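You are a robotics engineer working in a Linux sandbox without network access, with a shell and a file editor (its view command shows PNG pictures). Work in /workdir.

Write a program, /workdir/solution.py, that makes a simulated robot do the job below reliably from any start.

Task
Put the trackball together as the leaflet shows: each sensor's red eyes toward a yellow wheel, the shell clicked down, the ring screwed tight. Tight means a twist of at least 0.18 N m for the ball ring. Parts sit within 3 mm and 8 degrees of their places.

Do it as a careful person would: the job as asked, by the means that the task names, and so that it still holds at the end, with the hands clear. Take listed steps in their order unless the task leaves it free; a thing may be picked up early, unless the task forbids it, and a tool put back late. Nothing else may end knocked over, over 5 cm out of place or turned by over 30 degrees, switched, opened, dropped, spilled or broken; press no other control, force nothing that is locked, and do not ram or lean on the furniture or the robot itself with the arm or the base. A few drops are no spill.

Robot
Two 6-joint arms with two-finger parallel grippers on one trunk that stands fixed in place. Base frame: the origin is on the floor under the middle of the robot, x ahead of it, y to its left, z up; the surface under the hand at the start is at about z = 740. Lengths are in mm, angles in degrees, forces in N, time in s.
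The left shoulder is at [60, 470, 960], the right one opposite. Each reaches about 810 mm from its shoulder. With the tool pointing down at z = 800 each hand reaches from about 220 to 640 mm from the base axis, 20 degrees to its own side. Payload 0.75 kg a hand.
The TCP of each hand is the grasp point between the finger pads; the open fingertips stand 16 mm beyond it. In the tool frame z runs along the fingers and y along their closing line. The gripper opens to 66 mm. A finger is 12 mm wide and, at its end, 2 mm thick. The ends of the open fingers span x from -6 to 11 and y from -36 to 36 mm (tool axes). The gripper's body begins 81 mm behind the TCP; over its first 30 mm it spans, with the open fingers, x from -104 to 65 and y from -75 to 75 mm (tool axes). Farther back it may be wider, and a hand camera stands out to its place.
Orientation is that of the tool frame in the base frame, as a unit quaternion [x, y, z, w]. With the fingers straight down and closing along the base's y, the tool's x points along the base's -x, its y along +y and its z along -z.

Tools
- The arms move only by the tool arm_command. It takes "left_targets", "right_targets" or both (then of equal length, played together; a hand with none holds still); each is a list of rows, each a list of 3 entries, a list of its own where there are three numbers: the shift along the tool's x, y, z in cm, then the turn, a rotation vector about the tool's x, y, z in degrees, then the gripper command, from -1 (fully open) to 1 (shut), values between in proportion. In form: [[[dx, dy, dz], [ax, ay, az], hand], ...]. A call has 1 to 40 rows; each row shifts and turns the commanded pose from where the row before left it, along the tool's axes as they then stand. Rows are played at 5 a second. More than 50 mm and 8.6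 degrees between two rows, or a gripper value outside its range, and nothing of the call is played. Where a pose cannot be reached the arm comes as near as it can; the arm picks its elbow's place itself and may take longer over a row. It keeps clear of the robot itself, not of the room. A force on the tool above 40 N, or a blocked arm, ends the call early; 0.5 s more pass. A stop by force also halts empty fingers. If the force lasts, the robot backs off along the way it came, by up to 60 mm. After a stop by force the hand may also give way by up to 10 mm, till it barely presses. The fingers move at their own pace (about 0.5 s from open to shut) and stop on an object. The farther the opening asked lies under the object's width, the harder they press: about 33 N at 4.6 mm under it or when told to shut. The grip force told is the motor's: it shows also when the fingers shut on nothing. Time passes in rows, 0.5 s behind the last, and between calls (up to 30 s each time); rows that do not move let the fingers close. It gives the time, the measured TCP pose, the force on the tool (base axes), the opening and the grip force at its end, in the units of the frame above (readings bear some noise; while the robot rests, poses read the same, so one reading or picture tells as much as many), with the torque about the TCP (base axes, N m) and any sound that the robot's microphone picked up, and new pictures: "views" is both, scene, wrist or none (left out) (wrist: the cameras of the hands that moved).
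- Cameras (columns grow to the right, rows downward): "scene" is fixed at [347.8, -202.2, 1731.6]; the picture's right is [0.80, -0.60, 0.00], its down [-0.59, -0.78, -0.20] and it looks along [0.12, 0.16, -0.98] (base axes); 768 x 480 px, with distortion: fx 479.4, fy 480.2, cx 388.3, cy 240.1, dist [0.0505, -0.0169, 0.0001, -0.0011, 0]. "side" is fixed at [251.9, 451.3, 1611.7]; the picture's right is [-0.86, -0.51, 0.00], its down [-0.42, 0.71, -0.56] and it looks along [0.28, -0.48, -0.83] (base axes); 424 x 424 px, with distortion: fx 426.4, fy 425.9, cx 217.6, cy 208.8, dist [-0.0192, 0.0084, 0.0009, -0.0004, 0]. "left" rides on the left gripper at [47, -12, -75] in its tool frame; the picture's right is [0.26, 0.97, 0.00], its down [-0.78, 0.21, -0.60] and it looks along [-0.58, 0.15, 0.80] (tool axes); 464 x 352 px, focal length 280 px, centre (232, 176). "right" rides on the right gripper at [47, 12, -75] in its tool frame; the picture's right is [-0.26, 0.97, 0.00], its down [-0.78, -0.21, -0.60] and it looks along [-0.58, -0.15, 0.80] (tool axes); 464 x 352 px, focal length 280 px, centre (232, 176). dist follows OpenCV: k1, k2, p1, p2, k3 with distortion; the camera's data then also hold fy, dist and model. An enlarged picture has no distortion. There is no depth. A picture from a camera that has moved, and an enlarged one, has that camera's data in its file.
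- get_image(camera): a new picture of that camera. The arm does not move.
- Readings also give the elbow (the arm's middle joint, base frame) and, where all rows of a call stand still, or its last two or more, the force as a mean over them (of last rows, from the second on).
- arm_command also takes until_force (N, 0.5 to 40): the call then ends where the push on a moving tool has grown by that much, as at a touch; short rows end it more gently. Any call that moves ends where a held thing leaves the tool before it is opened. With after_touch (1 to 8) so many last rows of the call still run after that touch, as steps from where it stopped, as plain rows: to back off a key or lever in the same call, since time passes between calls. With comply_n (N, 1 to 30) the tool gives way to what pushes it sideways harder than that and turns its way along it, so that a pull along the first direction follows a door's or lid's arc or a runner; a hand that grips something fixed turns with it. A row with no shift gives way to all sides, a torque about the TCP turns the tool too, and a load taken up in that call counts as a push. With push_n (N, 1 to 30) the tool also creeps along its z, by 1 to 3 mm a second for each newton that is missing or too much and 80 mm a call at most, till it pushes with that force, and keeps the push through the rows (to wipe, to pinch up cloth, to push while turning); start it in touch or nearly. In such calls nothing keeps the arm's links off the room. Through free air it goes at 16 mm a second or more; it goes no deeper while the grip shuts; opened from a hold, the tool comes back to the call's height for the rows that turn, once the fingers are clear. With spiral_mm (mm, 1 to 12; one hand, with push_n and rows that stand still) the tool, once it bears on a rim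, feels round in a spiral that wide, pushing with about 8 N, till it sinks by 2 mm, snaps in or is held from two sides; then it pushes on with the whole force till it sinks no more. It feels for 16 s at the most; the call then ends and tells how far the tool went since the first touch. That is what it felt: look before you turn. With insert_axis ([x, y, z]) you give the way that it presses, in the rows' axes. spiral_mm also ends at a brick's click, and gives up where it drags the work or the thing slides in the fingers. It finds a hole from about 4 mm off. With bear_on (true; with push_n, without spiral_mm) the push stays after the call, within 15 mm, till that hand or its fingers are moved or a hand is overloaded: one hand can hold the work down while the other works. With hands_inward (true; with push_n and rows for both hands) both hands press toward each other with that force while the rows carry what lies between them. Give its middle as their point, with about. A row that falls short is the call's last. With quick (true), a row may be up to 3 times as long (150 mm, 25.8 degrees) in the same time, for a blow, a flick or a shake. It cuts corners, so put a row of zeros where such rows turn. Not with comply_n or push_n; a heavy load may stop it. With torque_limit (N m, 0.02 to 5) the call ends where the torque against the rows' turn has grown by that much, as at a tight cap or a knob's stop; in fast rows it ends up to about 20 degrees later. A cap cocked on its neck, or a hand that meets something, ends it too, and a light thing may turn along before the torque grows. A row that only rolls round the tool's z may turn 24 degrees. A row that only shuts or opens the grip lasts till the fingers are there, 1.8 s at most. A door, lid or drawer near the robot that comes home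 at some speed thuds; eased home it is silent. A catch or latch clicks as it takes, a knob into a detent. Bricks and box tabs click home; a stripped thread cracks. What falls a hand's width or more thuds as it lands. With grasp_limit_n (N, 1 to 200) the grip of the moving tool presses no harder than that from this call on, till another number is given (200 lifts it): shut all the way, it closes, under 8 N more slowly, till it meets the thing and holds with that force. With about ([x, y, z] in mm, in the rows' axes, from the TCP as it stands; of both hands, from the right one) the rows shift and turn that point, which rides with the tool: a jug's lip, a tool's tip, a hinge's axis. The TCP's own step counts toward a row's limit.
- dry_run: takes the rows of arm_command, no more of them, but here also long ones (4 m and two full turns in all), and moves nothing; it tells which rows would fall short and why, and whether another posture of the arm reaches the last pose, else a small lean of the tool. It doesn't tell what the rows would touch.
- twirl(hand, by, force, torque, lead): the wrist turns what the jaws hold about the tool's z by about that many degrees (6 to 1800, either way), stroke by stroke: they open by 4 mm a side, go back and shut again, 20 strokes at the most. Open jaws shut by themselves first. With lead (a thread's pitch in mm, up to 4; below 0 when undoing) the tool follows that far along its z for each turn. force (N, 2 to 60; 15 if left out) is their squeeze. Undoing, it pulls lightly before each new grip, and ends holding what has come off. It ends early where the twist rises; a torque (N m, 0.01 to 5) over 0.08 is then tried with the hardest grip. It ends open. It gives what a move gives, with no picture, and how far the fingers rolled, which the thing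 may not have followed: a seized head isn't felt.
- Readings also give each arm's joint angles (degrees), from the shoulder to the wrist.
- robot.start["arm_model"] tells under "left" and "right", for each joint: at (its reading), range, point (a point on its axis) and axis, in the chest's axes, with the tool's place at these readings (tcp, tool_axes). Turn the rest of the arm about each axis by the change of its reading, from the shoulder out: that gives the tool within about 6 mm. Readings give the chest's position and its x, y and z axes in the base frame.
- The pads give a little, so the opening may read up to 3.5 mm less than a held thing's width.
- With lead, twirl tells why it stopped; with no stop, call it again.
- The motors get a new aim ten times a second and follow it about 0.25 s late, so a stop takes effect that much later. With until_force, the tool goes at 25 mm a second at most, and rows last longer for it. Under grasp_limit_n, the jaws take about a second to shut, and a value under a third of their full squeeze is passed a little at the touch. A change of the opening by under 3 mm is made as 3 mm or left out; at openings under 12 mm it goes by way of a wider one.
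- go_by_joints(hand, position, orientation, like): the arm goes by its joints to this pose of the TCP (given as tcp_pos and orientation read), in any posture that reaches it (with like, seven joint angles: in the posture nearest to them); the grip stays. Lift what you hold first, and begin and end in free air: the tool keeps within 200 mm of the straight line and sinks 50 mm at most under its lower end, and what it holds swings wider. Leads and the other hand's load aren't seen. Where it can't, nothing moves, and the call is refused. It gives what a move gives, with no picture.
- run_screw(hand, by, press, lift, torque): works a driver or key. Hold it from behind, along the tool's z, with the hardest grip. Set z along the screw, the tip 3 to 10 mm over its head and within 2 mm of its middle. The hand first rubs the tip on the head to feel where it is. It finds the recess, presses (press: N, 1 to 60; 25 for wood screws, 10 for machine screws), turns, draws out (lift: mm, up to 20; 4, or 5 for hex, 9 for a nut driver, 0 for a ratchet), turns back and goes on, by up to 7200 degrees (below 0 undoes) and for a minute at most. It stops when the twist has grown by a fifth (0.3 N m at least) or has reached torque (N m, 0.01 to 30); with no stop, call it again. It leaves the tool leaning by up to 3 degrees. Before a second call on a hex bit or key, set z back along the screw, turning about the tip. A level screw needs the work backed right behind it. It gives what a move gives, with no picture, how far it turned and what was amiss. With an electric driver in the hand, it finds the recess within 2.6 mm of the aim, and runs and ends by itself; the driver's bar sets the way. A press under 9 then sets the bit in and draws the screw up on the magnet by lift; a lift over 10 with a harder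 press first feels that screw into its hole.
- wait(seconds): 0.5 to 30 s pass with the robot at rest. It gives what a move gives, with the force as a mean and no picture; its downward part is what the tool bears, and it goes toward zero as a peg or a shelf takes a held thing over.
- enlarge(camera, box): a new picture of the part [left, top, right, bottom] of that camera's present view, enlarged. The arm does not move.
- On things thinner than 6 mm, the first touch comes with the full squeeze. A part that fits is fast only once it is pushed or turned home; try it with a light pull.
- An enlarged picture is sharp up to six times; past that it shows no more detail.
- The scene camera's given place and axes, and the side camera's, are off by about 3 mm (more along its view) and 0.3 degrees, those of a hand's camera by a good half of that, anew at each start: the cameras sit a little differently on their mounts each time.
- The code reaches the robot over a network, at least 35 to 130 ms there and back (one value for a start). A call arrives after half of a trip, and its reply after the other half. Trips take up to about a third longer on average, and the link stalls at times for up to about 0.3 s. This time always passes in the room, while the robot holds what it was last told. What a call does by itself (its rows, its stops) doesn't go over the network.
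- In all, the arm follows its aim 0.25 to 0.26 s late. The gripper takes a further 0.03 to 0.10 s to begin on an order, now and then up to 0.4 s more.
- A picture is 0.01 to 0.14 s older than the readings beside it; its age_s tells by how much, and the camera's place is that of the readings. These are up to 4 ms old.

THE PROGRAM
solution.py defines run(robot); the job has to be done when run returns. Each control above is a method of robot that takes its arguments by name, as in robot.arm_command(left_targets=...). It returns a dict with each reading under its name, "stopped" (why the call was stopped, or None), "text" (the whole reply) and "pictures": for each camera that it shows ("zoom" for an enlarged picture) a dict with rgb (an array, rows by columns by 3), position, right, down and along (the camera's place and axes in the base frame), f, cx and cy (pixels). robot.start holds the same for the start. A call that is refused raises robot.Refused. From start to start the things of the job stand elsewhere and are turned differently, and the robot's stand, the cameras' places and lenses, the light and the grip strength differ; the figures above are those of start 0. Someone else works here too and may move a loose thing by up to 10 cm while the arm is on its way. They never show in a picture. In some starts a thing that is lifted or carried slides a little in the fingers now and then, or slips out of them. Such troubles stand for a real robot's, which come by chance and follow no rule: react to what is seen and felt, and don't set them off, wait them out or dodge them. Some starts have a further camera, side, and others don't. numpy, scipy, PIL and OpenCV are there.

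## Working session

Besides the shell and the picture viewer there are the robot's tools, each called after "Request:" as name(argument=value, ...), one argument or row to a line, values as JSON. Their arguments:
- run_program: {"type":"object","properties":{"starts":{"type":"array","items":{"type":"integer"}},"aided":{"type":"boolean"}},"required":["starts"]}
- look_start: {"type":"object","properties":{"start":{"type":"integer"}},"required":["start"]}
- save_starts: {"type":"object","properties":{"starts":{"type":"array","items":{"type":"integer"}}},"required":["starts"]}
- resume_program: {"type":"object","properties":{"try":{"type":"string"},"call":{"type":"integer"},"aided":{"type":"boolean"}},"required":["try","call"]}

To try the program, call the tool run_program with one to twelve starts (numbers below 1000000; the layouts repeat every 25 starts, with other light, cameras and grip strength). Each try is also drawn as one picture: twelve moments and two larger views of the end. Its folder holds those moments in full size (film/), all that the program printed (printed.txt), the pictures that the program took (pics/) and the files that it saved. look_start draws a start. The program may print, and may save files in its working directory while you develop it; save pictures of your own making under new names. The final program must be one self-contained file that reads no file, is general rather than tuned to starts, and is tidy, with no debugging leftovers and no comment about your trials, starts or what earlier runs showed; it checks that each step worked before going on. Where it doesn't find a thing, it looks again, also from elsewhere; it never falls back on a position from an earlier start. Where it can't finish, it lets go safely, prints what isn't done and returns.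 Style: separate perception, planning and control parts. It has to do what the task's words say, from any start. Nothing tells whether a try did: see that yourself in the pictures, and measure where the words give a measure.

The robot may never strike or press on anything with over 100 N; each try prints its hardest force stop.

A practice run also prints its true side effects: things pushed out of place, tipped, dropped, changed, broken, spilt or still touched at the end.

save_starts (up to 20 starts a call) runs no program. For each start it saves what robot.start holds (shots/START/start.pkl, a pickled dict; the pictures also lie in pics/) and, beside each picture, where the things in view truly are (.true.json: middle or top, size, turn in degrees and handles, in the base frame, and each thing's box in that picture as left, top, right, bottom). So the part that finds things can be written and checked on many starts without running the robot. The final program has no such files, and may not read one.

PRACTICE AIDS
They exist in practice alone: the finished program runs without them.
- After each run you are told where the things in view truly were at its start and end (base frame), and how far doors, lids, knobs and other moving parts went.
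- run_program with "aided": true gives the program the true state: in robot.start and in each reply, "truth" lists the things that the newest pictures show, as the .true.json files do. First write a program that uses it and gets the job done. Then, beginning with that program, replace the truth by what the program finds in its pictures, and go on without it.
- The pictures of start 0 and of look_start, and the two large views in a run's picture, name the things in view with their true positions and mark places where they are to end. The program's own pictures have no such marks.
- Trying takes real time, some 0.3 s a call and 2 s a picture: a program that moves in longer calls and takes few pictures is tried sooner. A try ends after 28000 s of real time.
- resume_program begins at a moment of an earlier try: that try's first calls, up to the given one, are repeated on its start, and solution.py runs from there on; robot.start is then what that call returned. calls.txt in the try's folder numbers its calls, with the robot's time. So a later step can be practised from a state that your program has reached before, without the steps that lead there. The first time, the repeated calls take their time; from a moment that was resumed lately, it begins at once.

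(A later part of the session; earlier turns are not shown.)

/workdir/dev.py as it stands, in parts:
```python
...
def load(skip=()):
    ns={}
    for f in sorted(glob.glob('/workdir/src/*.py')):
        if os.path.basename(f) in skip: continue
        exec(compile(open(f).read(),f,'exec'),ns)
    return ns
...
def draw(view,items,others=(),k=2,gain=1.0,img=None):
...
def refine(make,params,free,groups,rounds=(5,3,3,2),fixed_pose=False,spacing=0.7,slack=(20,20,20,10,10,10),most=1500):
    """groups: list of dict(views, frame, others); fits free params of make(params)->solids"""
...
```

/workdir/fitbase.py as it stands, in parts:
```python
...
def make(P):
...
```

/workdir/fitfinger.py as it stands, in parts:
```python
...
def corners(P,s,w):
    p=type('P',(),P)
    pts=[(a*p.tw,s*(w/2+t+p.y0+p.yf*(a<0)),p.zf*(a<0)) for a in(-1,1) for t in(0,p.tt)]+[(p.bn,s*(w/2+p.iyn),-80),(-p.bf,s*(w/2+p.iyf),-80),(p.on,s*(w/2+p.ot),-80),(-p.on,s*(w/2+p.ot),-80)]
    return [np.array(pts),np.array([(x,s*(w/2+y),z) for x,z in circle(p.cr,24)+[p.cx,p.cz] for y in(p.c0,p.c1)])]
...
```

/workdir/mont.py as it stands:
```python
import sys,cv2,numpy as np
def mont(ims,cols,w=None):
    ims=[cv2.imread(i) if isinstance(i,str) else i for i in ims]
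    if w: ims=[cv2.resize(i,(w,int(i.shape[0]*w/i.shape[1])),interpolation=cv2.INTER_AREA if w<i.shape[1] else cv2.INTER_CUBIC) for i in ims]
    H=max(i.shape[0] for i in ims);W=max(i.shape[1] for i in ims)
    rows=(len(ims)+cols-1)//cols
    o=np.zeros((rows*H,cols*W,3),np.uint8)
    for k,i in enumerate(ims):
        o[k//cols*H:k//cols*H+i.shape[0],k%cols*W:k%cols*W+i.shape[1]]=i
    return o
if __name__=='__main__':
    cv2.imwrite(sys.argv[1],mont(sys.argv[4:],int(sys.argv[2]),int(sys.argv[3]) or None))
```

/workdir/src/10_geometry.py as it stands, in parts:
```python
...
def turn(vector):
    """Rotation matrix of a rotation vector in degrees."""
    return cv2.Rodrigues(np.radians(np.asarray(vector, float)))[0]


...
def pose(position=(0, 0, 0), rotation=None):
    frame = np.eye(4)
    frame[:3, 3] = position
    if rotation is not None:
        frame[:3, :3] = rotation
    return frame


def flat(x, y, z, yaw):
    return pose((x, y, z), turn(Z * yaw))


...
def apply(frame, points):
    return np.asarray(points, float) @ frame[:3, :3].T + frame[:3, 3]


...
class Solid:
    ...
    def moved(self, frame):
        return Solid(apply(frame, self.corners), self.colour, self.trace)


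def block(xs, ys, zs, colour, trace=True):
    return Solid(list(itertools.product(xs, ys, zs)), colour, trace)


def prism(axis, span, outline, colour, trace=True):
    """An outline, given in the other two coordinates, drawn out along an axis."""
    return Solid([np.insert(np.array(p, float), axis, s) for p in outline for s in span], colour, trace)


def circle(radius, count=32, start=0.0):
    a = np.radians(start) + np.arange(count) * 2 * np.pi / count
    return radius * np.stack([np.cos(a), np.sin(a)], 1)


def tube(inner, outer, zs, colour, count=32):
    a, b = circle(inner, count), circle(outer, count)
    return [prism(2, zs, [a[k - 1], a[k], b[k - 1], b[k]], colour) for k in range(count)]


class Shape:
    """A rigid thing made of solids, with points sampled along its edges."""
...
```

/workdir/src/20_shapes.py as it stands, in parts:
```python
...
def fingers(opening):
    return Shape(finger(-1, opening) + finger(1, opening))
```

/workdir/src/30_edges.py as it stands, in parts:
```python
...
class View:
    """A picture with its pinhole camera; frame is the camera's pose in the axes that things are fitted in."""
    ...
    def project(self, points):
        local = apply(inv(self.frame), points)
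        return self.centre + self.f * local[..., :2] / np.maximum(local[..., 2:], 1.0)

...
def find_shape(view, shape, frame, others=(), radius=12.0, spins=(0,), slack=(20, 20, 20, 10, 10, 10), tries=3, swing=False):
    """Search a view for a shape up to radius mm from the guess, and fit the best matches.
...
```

View /workdir/v/a.png

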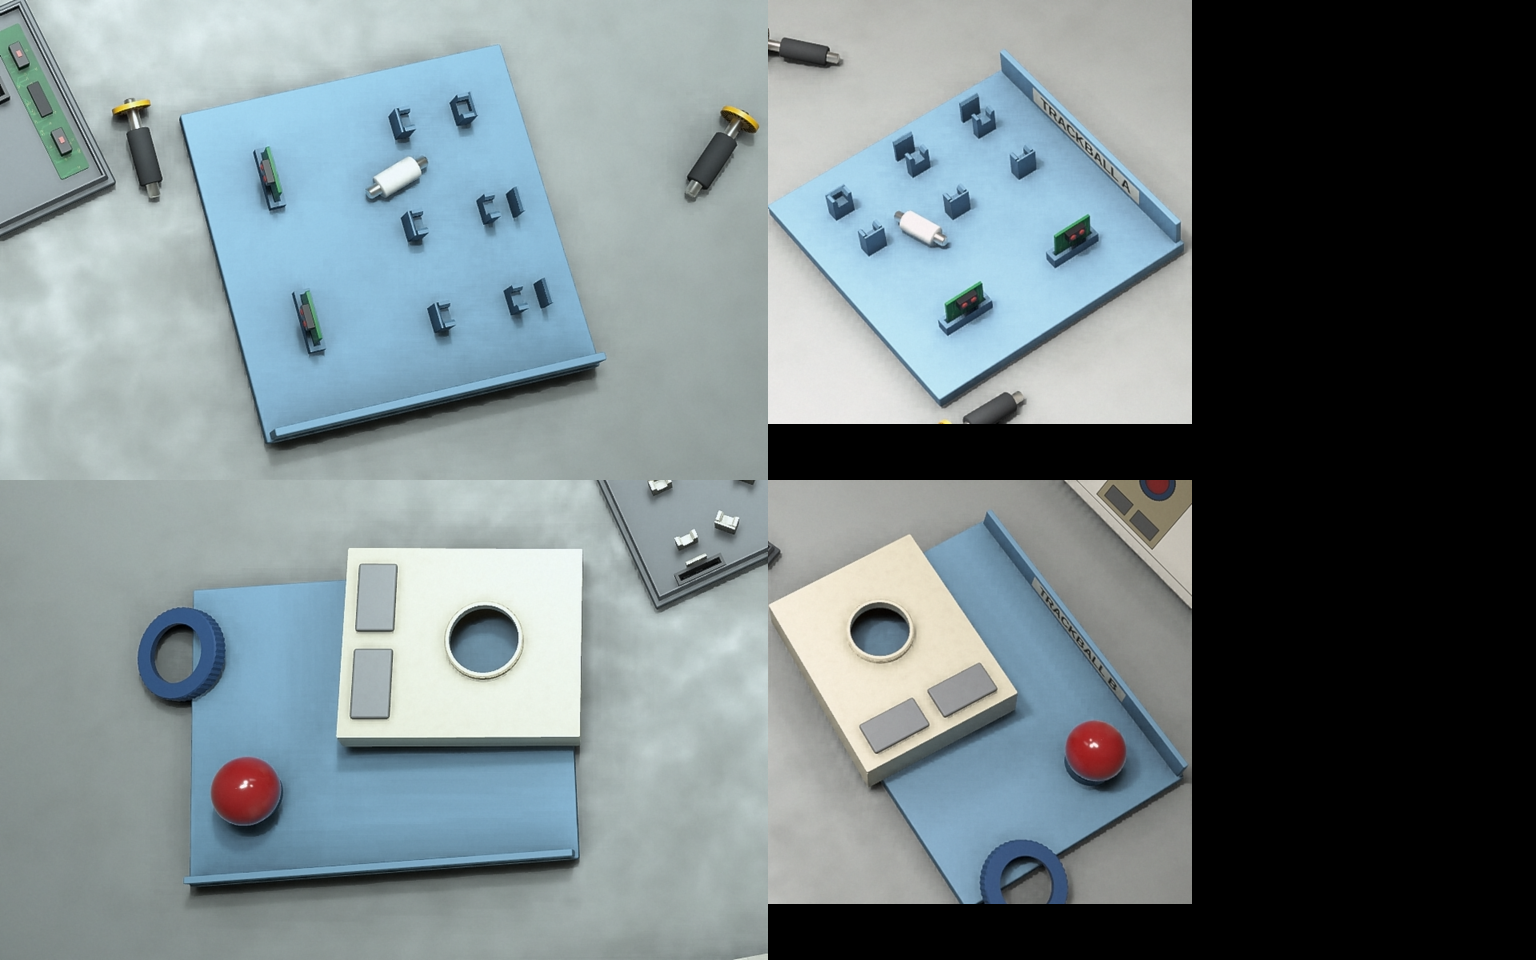

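```bash
cd /workdir && cat > fitparts.py <<'E'
from dev import *
import time
def tool(l,h=None): h=h or l['hand']; r=l['reply']; return pose(r[h+'_tcp_pos'],Rotation.from_quat(r[h+'_orientation']).as_matrix())
L=pickle.load(open('runs/008_start20/log.pkl','rb'))
STEEL=(150,150,150);RUB=(55,56,60);YEL=(220,165,40);WHITE=(225,222,212);GREEN=(30,110,55);BLACK=(35,35,37);RED=(200,60,55);CREAM=(225,215,185);GREY=(130,130,132);BLUE=(45,75,135);SKY=(120,170,205);SLATE=(75,110,145)
def cyl(ax,span,r,c,n=40): return prism(ax,span,circle(r,n),c)
def m_enc(P): return [cyl(0,(-26,26),P['ra'],STEEL),cyl(0,(P['r0'],P['r1']),P['rr'],RUB),cyl(0,(P['w0'],P['w1']),P['rw'],YEL)]
def m_idl(P): return [cyl(0,(-17.5,17.5),P['ra'],STEEL),cyl(0,(P['r0'],P['r1']),P['rr'],WHITE)]
def m_sen(P): return [block((-P['t'],P['t']),(-12,12),(-12,12),GREEN),block((P['t'],P['bx']),(-P['by'],P['by']),(P['z0'],P['z1']),BLACK)]
def m_shell(P):
    S=[block((-55,55),(-67.5,67.5),(0,P['h']),CREAM)]
    S+=[s.moved(pose((0,P['cy'],0))) for s in tube(P['ri'],P['ro'],(P['h'],P['top']),CREAM)]
    S+=[block((s*P['b0'],s*P['b1']),(P['y0'],P['y1']),(P['h'],P['bz']),GREY) for s in(-1,1)]
    return S
def m_ring(P): return tube(P['ri'],27,(P['z0'],P['z1']),BLUE)+[s for s in tube(23,27,(0,P['z0']),BLUE)]
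def go(name,make,P,F,free,radius=16,rounds=(6,4,3,3),spins=(0,),k=1.0,sp=.4,slack=(20,20,20,10,10,10),extra=()):
    sh=Shape(make(P),sp); groups=[]; FG=fingers(66)
    for l in L:
        if l['tag'] in(name,name+'_scene',name+'_side')+extra:
            v=View(l['pic']); oth=[(FG,tool(l)@TIP)] if l['tag']==name else []
            r=find_shape(v,sh,F,oth,radius=radius,spins=spins,swing=True,slack=slack)
            groups.append(dict(views=[v],frame=r.frame,others=oth,slack=slack)); print(l['tag'],round(r.score,2),r.frame[:3,3],end='; ')
    print()
    P=refine(make,P,free,groups,rounds=rounds,spacing=sp)
    sh=Shape(make(P),sp)
    cv2.imwrite(f'v/{name}.png',mont([draw(g['views'][0],[(sh,g['frame'])],g['others'],k=1,gain=1.2) for g in groups],4,464))
    return P,groups
if __name__=='__main__':
    go('enc',m_enc,dict(ra=3,r0=-8,r1=20,rr=6,w0=-21.5,w1=-19,rw=10),flat(552,396,748,-52)@pose((0,0,0),turn(Y*6)),['ra','r0','r1','rr','w0','w1','rw'])
    go('idl',m_idl,dict(ra=3,r0=-11.5,r1=11.5,rr=6),flat(520,234,756,-75),['ra','r0','r1','rr'])
    go('sen',m_sen,dict(t=.8,bx=4,by=6,z0=3,z1=10),flat(503,170,762,-93),['t','bx','by','z0','z1'])
    go('ring',m_ring,dict(ri=17,z0=7,z1=10),pose((454,-308,753),turn(turn(Z*-102)@Y*19))@pose((0,0,-5)),['ri','z0','z1'])
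    go('shell',m_shell,dict(h=26,cy=12.7,ri=20,ro=22.5,top=32,b0=5,b1=45,y0=-62,y1=-40,bz=28),flat(497,-147,750,-15)@pose((0,0,0),turn(X*-6)),['h','cy','ri','ro','top','b0','b1','y0','y1','bz'],radius=25,sp=.8,spins=(-3,0,3))
E
python3 fitparts.py; python3 mont.py v/a.png 1 0 v/enc.png v/idl.png v/sen.png; python3 mont.py v/b.png 1 0 v/ring.png v/shell.png
```

```text
enc_scene 0.82 [548.91 403.81 734.44]; enc_side 0.8 [549.08 399.34 737.41]; enc 0.86 [558.23 392.39 744.81]; enc 0.83 [555.75 391.31 743.7 ]; enc 0.79 [557.47 391.98 745.93]; enc 0.77 [550.67 394.29 743.27]; 
reach 6 inl 0.836
reach 4 inl 0.858
reach 3 inl 0.855
reach 3 inl 0.855
ra=3.08(0.02), r0=-9.47(0.04), r1=18.95(0.04), rr=6.08(0.01), w0=-22.86(0.04), w1=-20.31(0.04), rw=10.04(0.03)
idl_scene 0.67 [517.97 236.93 744.59]; idl_side 0.69 [519.7  237.11 742.11]; idl 0.67 [529.59 226.32 747.91]; idl 0.52 [519.98 230.03 757.93]; 
reach 6 inl 0.714
reach 4 inl 0.778
reach 3 inl 0.77
reach 3 inl 0.771
ra=3.16(0.03), r0=-11.42(0.05), r1=10.99(0.05), rr=6.35(0.04)
sen_scene 0.7 [501.02 174.21 757.02]; sen_side 0.65 [501.5  174.5  750.59]; sen 0.61 [491.68 159.92 777.27]; sen 0.78 [501.99 163.6  759.89]; sen 0.7 [502.5  167.44 759.63]; sen 0.56 [506.45 166.78 756.6 ]; sen 0.76 [508.83 159.99 760.42]; 
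reach 6 inl 0.72
reach 4 inl 0.723
reach 3 inl 0.721
reach 3 inl 0.723
t=0.79(0.01), bx=4.52(0.03), by=6.04(0.03), z0=5.12(0.19), z1=11.39(0.04)
ring_scene 0.59 [ 454.46 -304.98  750.41]; ring_side 0.67 [ 450.03 -309.12  747.12]; ring 0.65 [ 460.75 -308.95  746.54]; ring 0.6 [ 446.37 -300.71  738.27]; 
reach 6 inl 0.703
reach 4 inl 0.717
reach 3 inl 0.722
reach 3 inl 0.722
ri=17.20(0.02), z0=6.12(0.05), z1=8.96(0.05)
shell_scene 0.73 [ 497.78 -147.88  752.48]; shell_side 0.7 [ 493.54 -150.84  748.56]; shell 0.69 [ 509.38 -153.12  750.42]; shell 0.79 [ 503.72 -153.53  743.64]; shell 0.7 [ 489.55 -155.53  734.56]; shell 0.61 [ 498.1 -141.7  750.9]; 
reach 6 inl 0.856
reach 4 inl 0.88
reach 3 inl 0.892
reach 3 inl 0.896
h=27.10(0.06), cy=12.55(0.04), ri=19.98(0.04), ro=22.73(0.04), top=31.84(0.09), b0=5.25(0.03), b1=44.85(0.03), y0=-60.14(0.03), y1=-38.48(0.03), bz=30.20(0.07)
```

View /workdir/v/a.png

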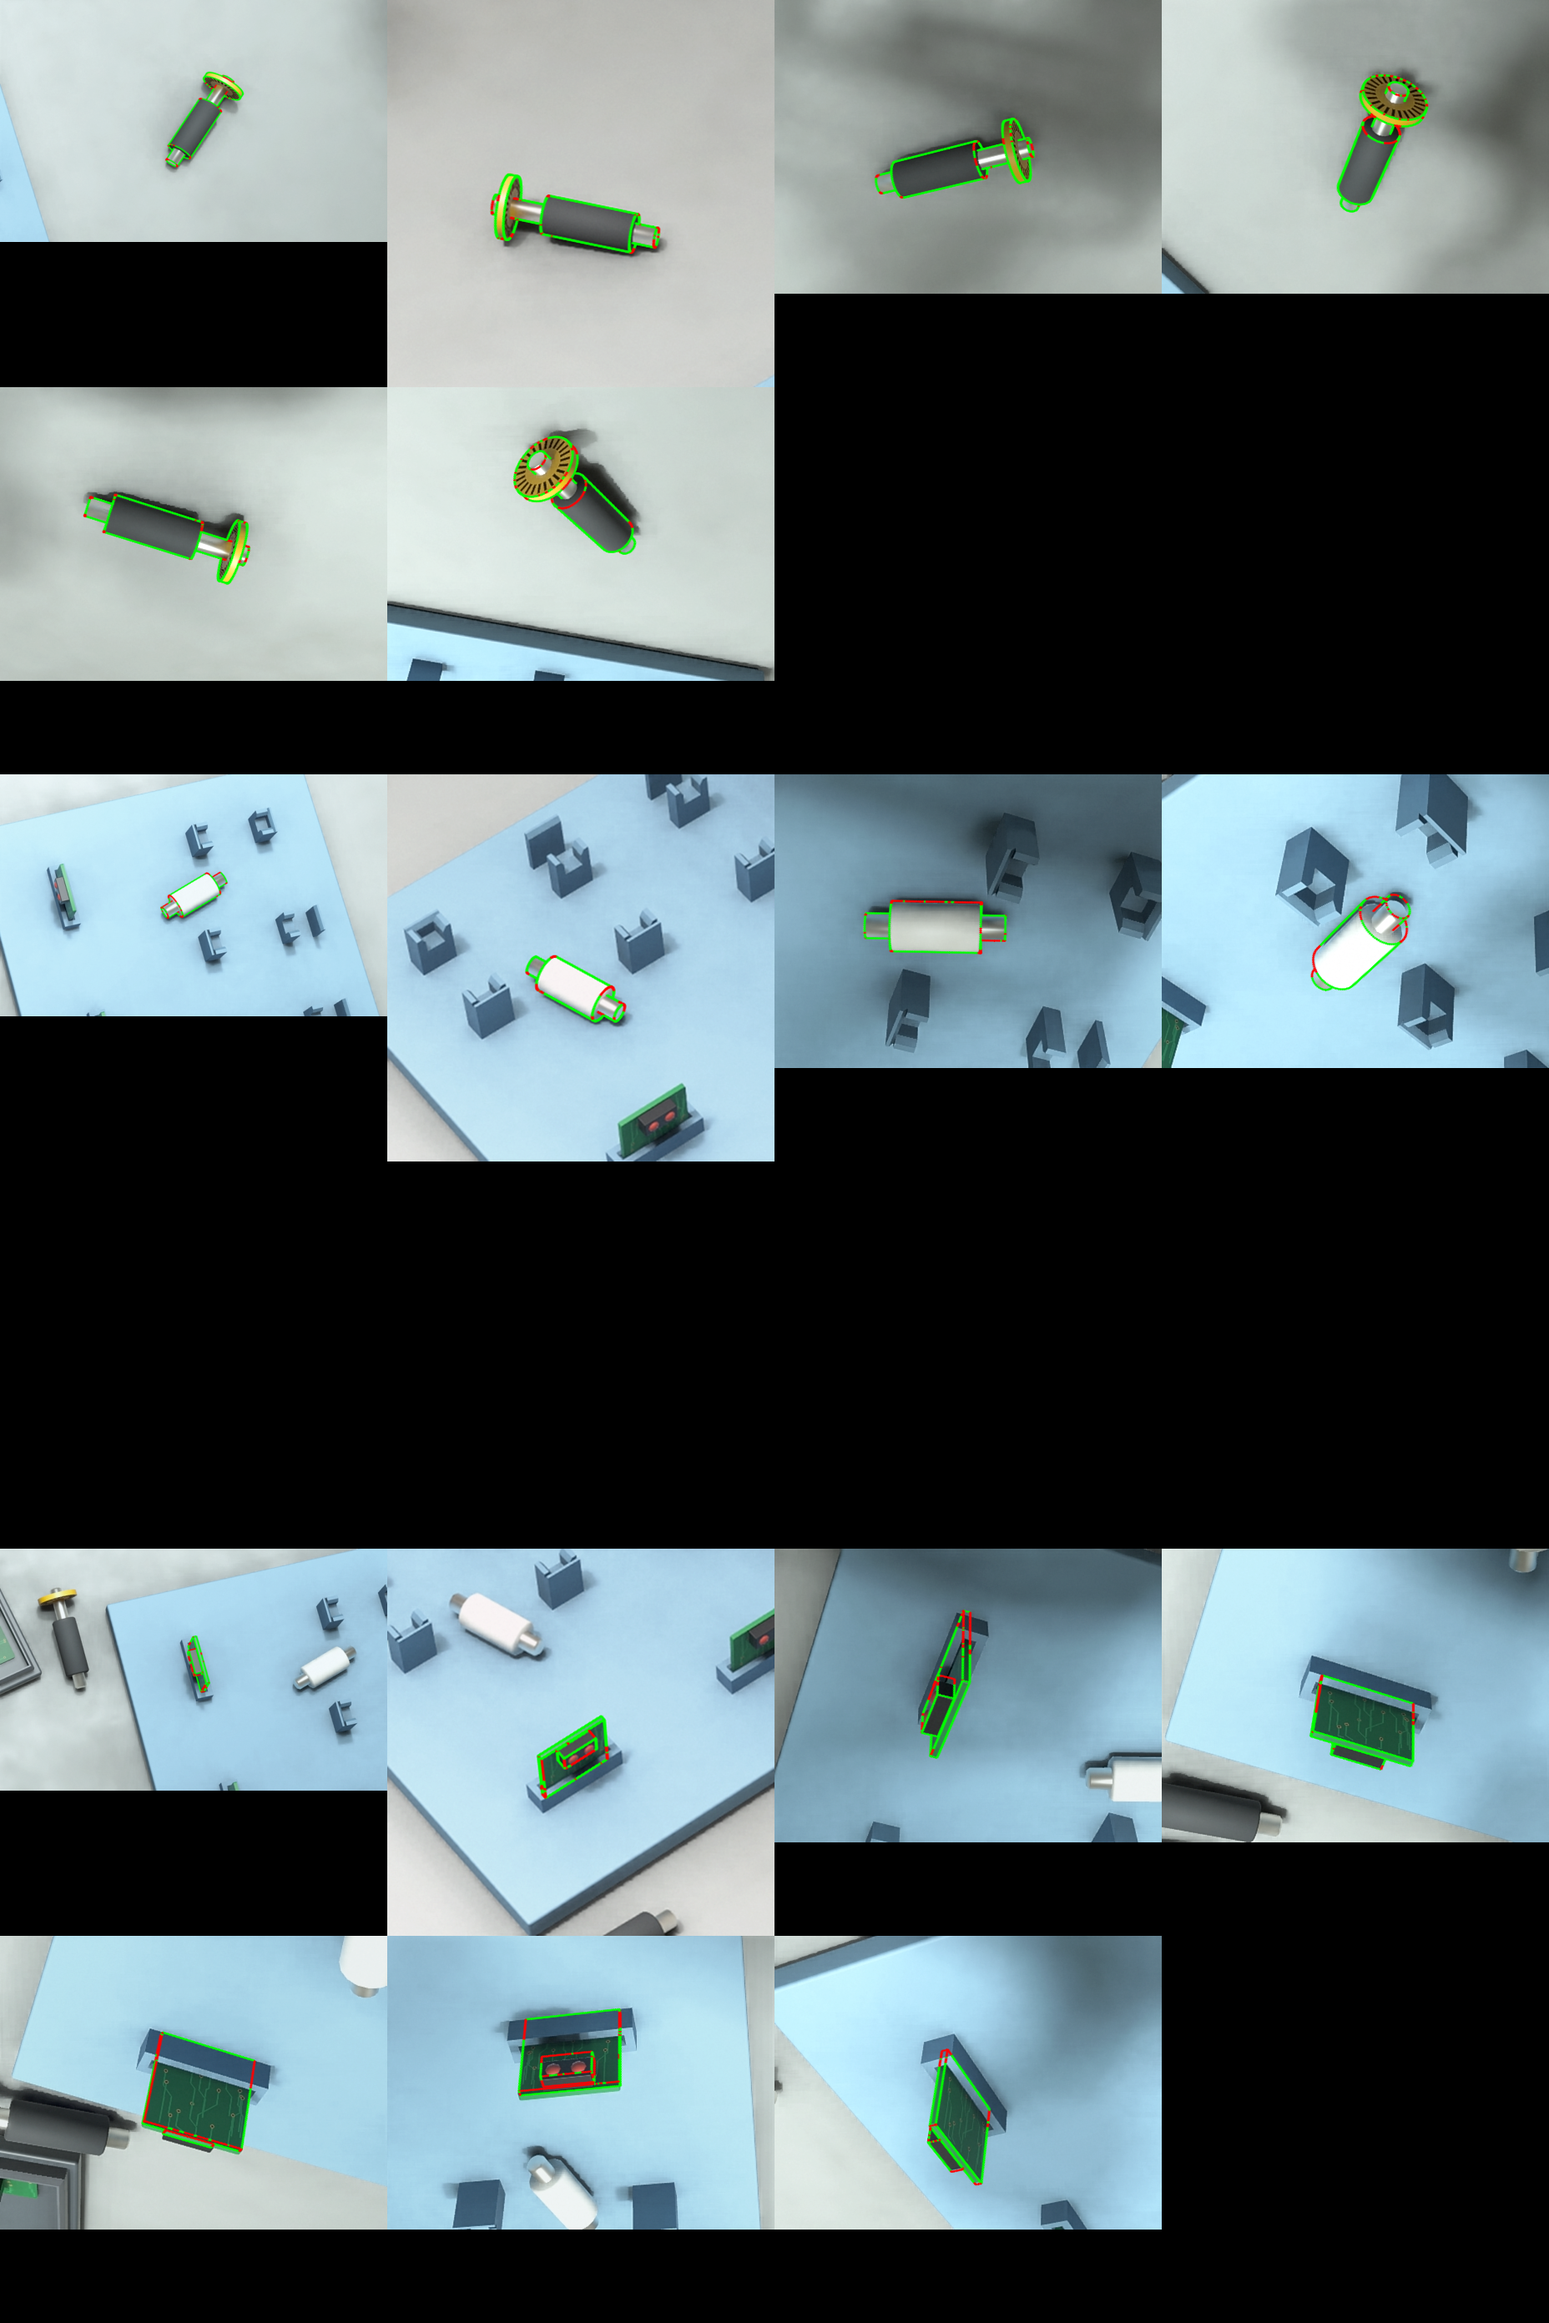

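View /workdir/v/b.png

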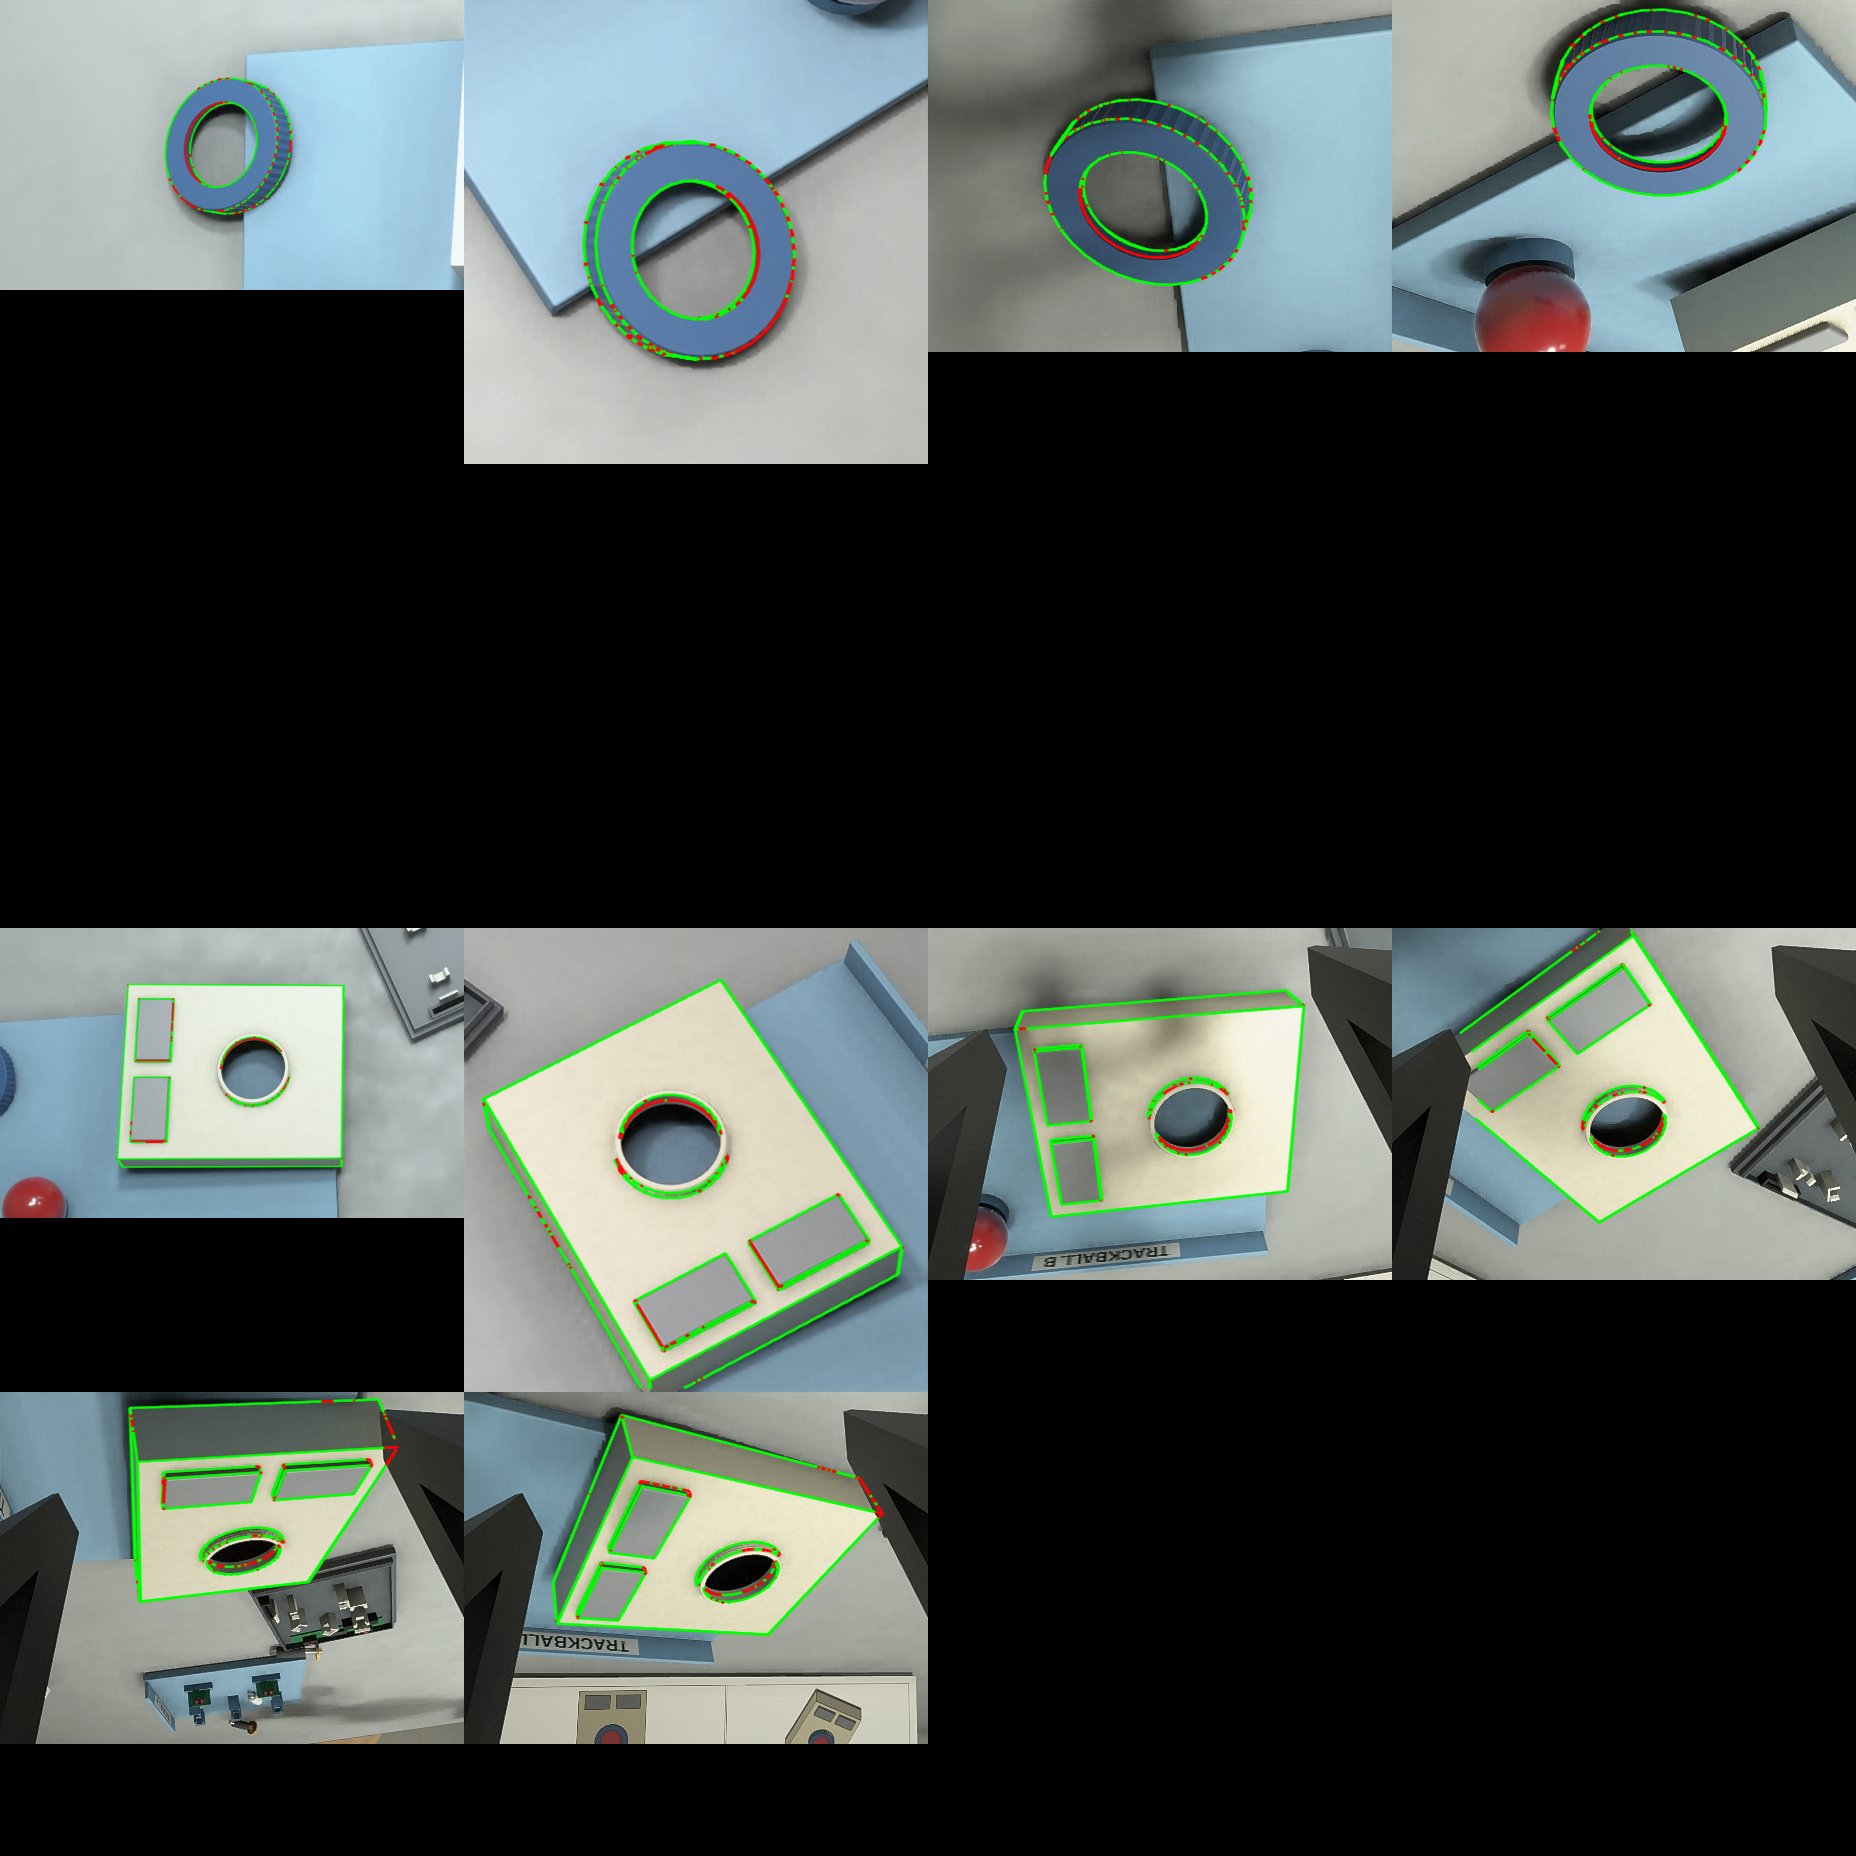

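```bash
cd /workdir && cat > fitparts2.py <<'E'
from fitparts import *
import fitbase
print({k:v for k,v in L[30]['reply'].items() if k.startswith('left')}); print({k:v for k,v in L[30]['pic'].items() if k!='rgb'})
def m_sen(P):
    S=[block((-P['t'],P['t']),(-12,12),(-12,12),GREEN),block((P['t'],P['bx']),(-P['by'],P['by']),(P['z0'],P['z1']),BLACK)]
    H=[block((s*P['si'],s*P['so']),(-P['sl'],P['sl']),(-12,P['st']),SLATE) for s in(-1,1)]+[block((-P['so'],P['so']),(s*P['sil'],s*P['sl']),(-12,P['st']),SLATE) for s in(-1,1)]
    return S+[h.moved(pose((P['dx'],P['dy'],0))@pose((0,0,-12),turn(Y*P['lean']))@pose((0,0,12))) for h in H]
P,g=go('sen',m_sen,dict(t=.8,bx=4.5,by=6,z0=3,z1=10.5,si=1.5,so=4.2,sl=15.7,st=-6,sil=12.7,dx=0,dy=0,lean=0),flat(503,170,762,-93),['t','bx','by','z0','z1','si','so','sl','st','sil','dx','dy','lean'],rounds=(8,6,4,3,3),slack=(20,20,20,3,3,3))
sh=Shape(m_sen(P),.4); ims=[]
for x in g[2:]:
    v=x['views'][0]; c=v.project(x['frame'][:3,3]); im=draw(v,[(sh,x['frame'])],k=2,gain=1.3); u=(c*2).astype(int); ims.append(im[max(u[1]-160,0):u[1]+180,u[0]-190:u[0]+190])
def m_ring(P): return tube(P['ri'],P['ro'],(P['z0'],P['z1']),BLUE)+[prism(2,(0,P['z0']),s.corners[::2,:2],BLUE) for s in tube(23,P['ro'],(0,1),BLUE)]
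def m_ring(P): return [prism(2,(0,P['z1']),s.corners[::2,:2],BLUE) for s in tube(23,P['ro'],(0,1),BLUE)]+tube(P['ri'],23,(P['z0'],P['z1']),BLUE)
P,g=go('ring',m_ring,dict(ri=17.2,z0=7,z1=10,ro=26.8),pose((454,-308,753),turn(turn(Z*-102)@Y*19))@pose((0,0,-5)),['ri','z0','z1'])
sh=Shape(m_ring(P),.4)
for x in g[1:]:
    v=x['views'][0]; c=v.project(apply(x['frame'],(0,0,5))); im=draw(v,[(sh,x['frame'])],k=1.5,gain=1.3); u=(c*1.5).astype(int); ims.append(im[max(u[1]-160,0):u[1]+180,u[0]-190:u[0]+190])
cv2.imwrite('v/a.png',mont(ims,4))
def m_rh(P):
    S=[block((-85,85),(-85,85),(0,10),SKY),block((-85,85),(P['wy'],85),(10,28),SKY)]
    def cradle(a,b): return [block((a,b),(-P['w'],P['w']),(10,P['seat']),SLATE)]+[prism(0,(a,b),[(s*3.3,P['seat']),(s*P['w'],P['seat']),(s*P['w'],P['top']),(s*4.55,P['top']),(s*3.3,P['top']-2)],SLATE) for s in(-1,1)]
    def wall(a,b): return [prism(1,(-P['w'],P['w']),[(a,10),(b,10),(b,P['top']),(a+np.sign(b-a)*1.17,P['top']),(a,P['top']-2)],SLATE)]
    enc=cradle(-16.1,-11)+cradle(21,26.6)+wall(26.5,28.6)+wall(-26.5,-28.6)
    idl=cradle(12.45,18.1)+cradle(-18.1,-12.45)+wall(18,20.1)+wall(-18,-20.1)
    for y in('y0','y1'): S+=[s.moved(flat(P['ex'],P[y],0,0)) for s in enc]
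    S+=[s.moved(flat(P['ix'],P['y2'],0,0)) for s in idl]
    H=[block((s*1.4,s*4.3),(-15.6,15.6),(10,16),SLATE) for s in(-1,1)]+[block((-4.3,4.3),(s*12.6,s*15.6),(10,16),SLATE) for s in(-1,1)]+[block((-.8,.8),(-12,12),(10,34),GREEN)]
    for y in('s0','s1'): S+=[s.moved(flat(P['sx'],P[y],0,0)) for s in H]
    return S
P,g=go('rh',m_rh,dict(wy=81,w=6.4,seat=20,top=26.5,ex=-39,y0=45,y1=-2,y2=-54,ix=-41,sx=52,s0=32,s1=-42),flat(548,220,740,-93),['wy','w','seat','top','ex','y0','y1','y2','ix','sx','s0','s1'],rounds=(8,6,4,3,3),sp=.8,slack=(20,20,3,.5,.5,3),extra=('idl_scene','idl_side'))
sh=Shape(m_rh(P),.8)
cv2.imwrite('v/b.png',mont([draw(x['views'][0],[(sh,x['frame'])],k=1) for x in g[:2]],2))
E
python3 fitparts2.py | grep -v reach
```

```text
{'left_tcp_pos': [329.4, 477.9, 947.6], 'left_orientation': [0.002, 1.0, -0.011, -0.002], 'left_ft_force': [1.7, -1.1, -1.0], 'left_mean force': [1.37, -0.98, -0.43], 'left_wrist_torque': [0.03, -0.04, 0.06], 'left_gripper_width': 0.0, 'left_grip_force': 25.4, 'left_joint angles': [-2.7, -12.2, 0.0, 125.5, 1.4, 67.0, -3.5], 'left_elbow': [54.9, 470.0, 1266.2]}
{'position': array([ 683. ,  -39.6, 1759. ]), 'right': array([0.28, 0.96, 0.  ]), 'down': array([ 0.93, -0.27, -0.27]), 'along': array([-0.26,  0.07, -0.96]), 'f': 4161.8, 'cx': -498.4, 'cy': 56.5, 'age_s': 0.078}
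sen_scene 0.67 [499.09 176.6  744.93]; sen_side 0.65 [503.17 177.13 745.59]; sen 0.75 [506.36 163.13 761.2 ]; sen 0.76 [501.89 163.95 759.68]; sen 0.66 [502.69 165.32 760.47]; sen 0.57 [506.62 167.62 759.12]; sen 0.69 [505.64 162.21 763.09]; 
t=0.83(0.01), bx=4.74(0.02), by=5.97(0.02), z0=5.67(0.06), z1=11.29(0.03), si=1.69(0.02), so=4.08(0.01), sl=15.59(0.02), st=-4.90(0.02), sil=13.20(0.03), dx=0.02(0.04), dy=-0.04(0.02), lean=-1.78(0.16)
ring_scene 0.68 [ 454.95 -304.35  753.01]; ring_side 0.73 [ 448.63 -309.02  750.39]; ring 0.68 [ 460.11 -308.78  747.55]; ring 0.7 [ 445.76 -301.48  739.12]; 
ri=17.09(0.02), z0=6.16(0.05), z1=8.99(0.05)
idl_scene 0.53 [547.14 219.86 740.1 ]; idl_side 0.62 [542.63 216.42 736.26]; rh_scene 0.59 [546.99 221.08 737.46]; rh_side 0.68 [544.74 220.   730.96]; 
wy=80.86(0.12), w=6.32(0.01), seat=19.83(0.08), top=26.47(0.06), ex=-38.59(0.03), y0=44.73(0.05), y1=-2.42(0.04), y2=-54.57(0.03), ix=-38.64(0.04), sx=50.49(0.05), s0=31.78(0.08), s1=-42.54(0.05)
```

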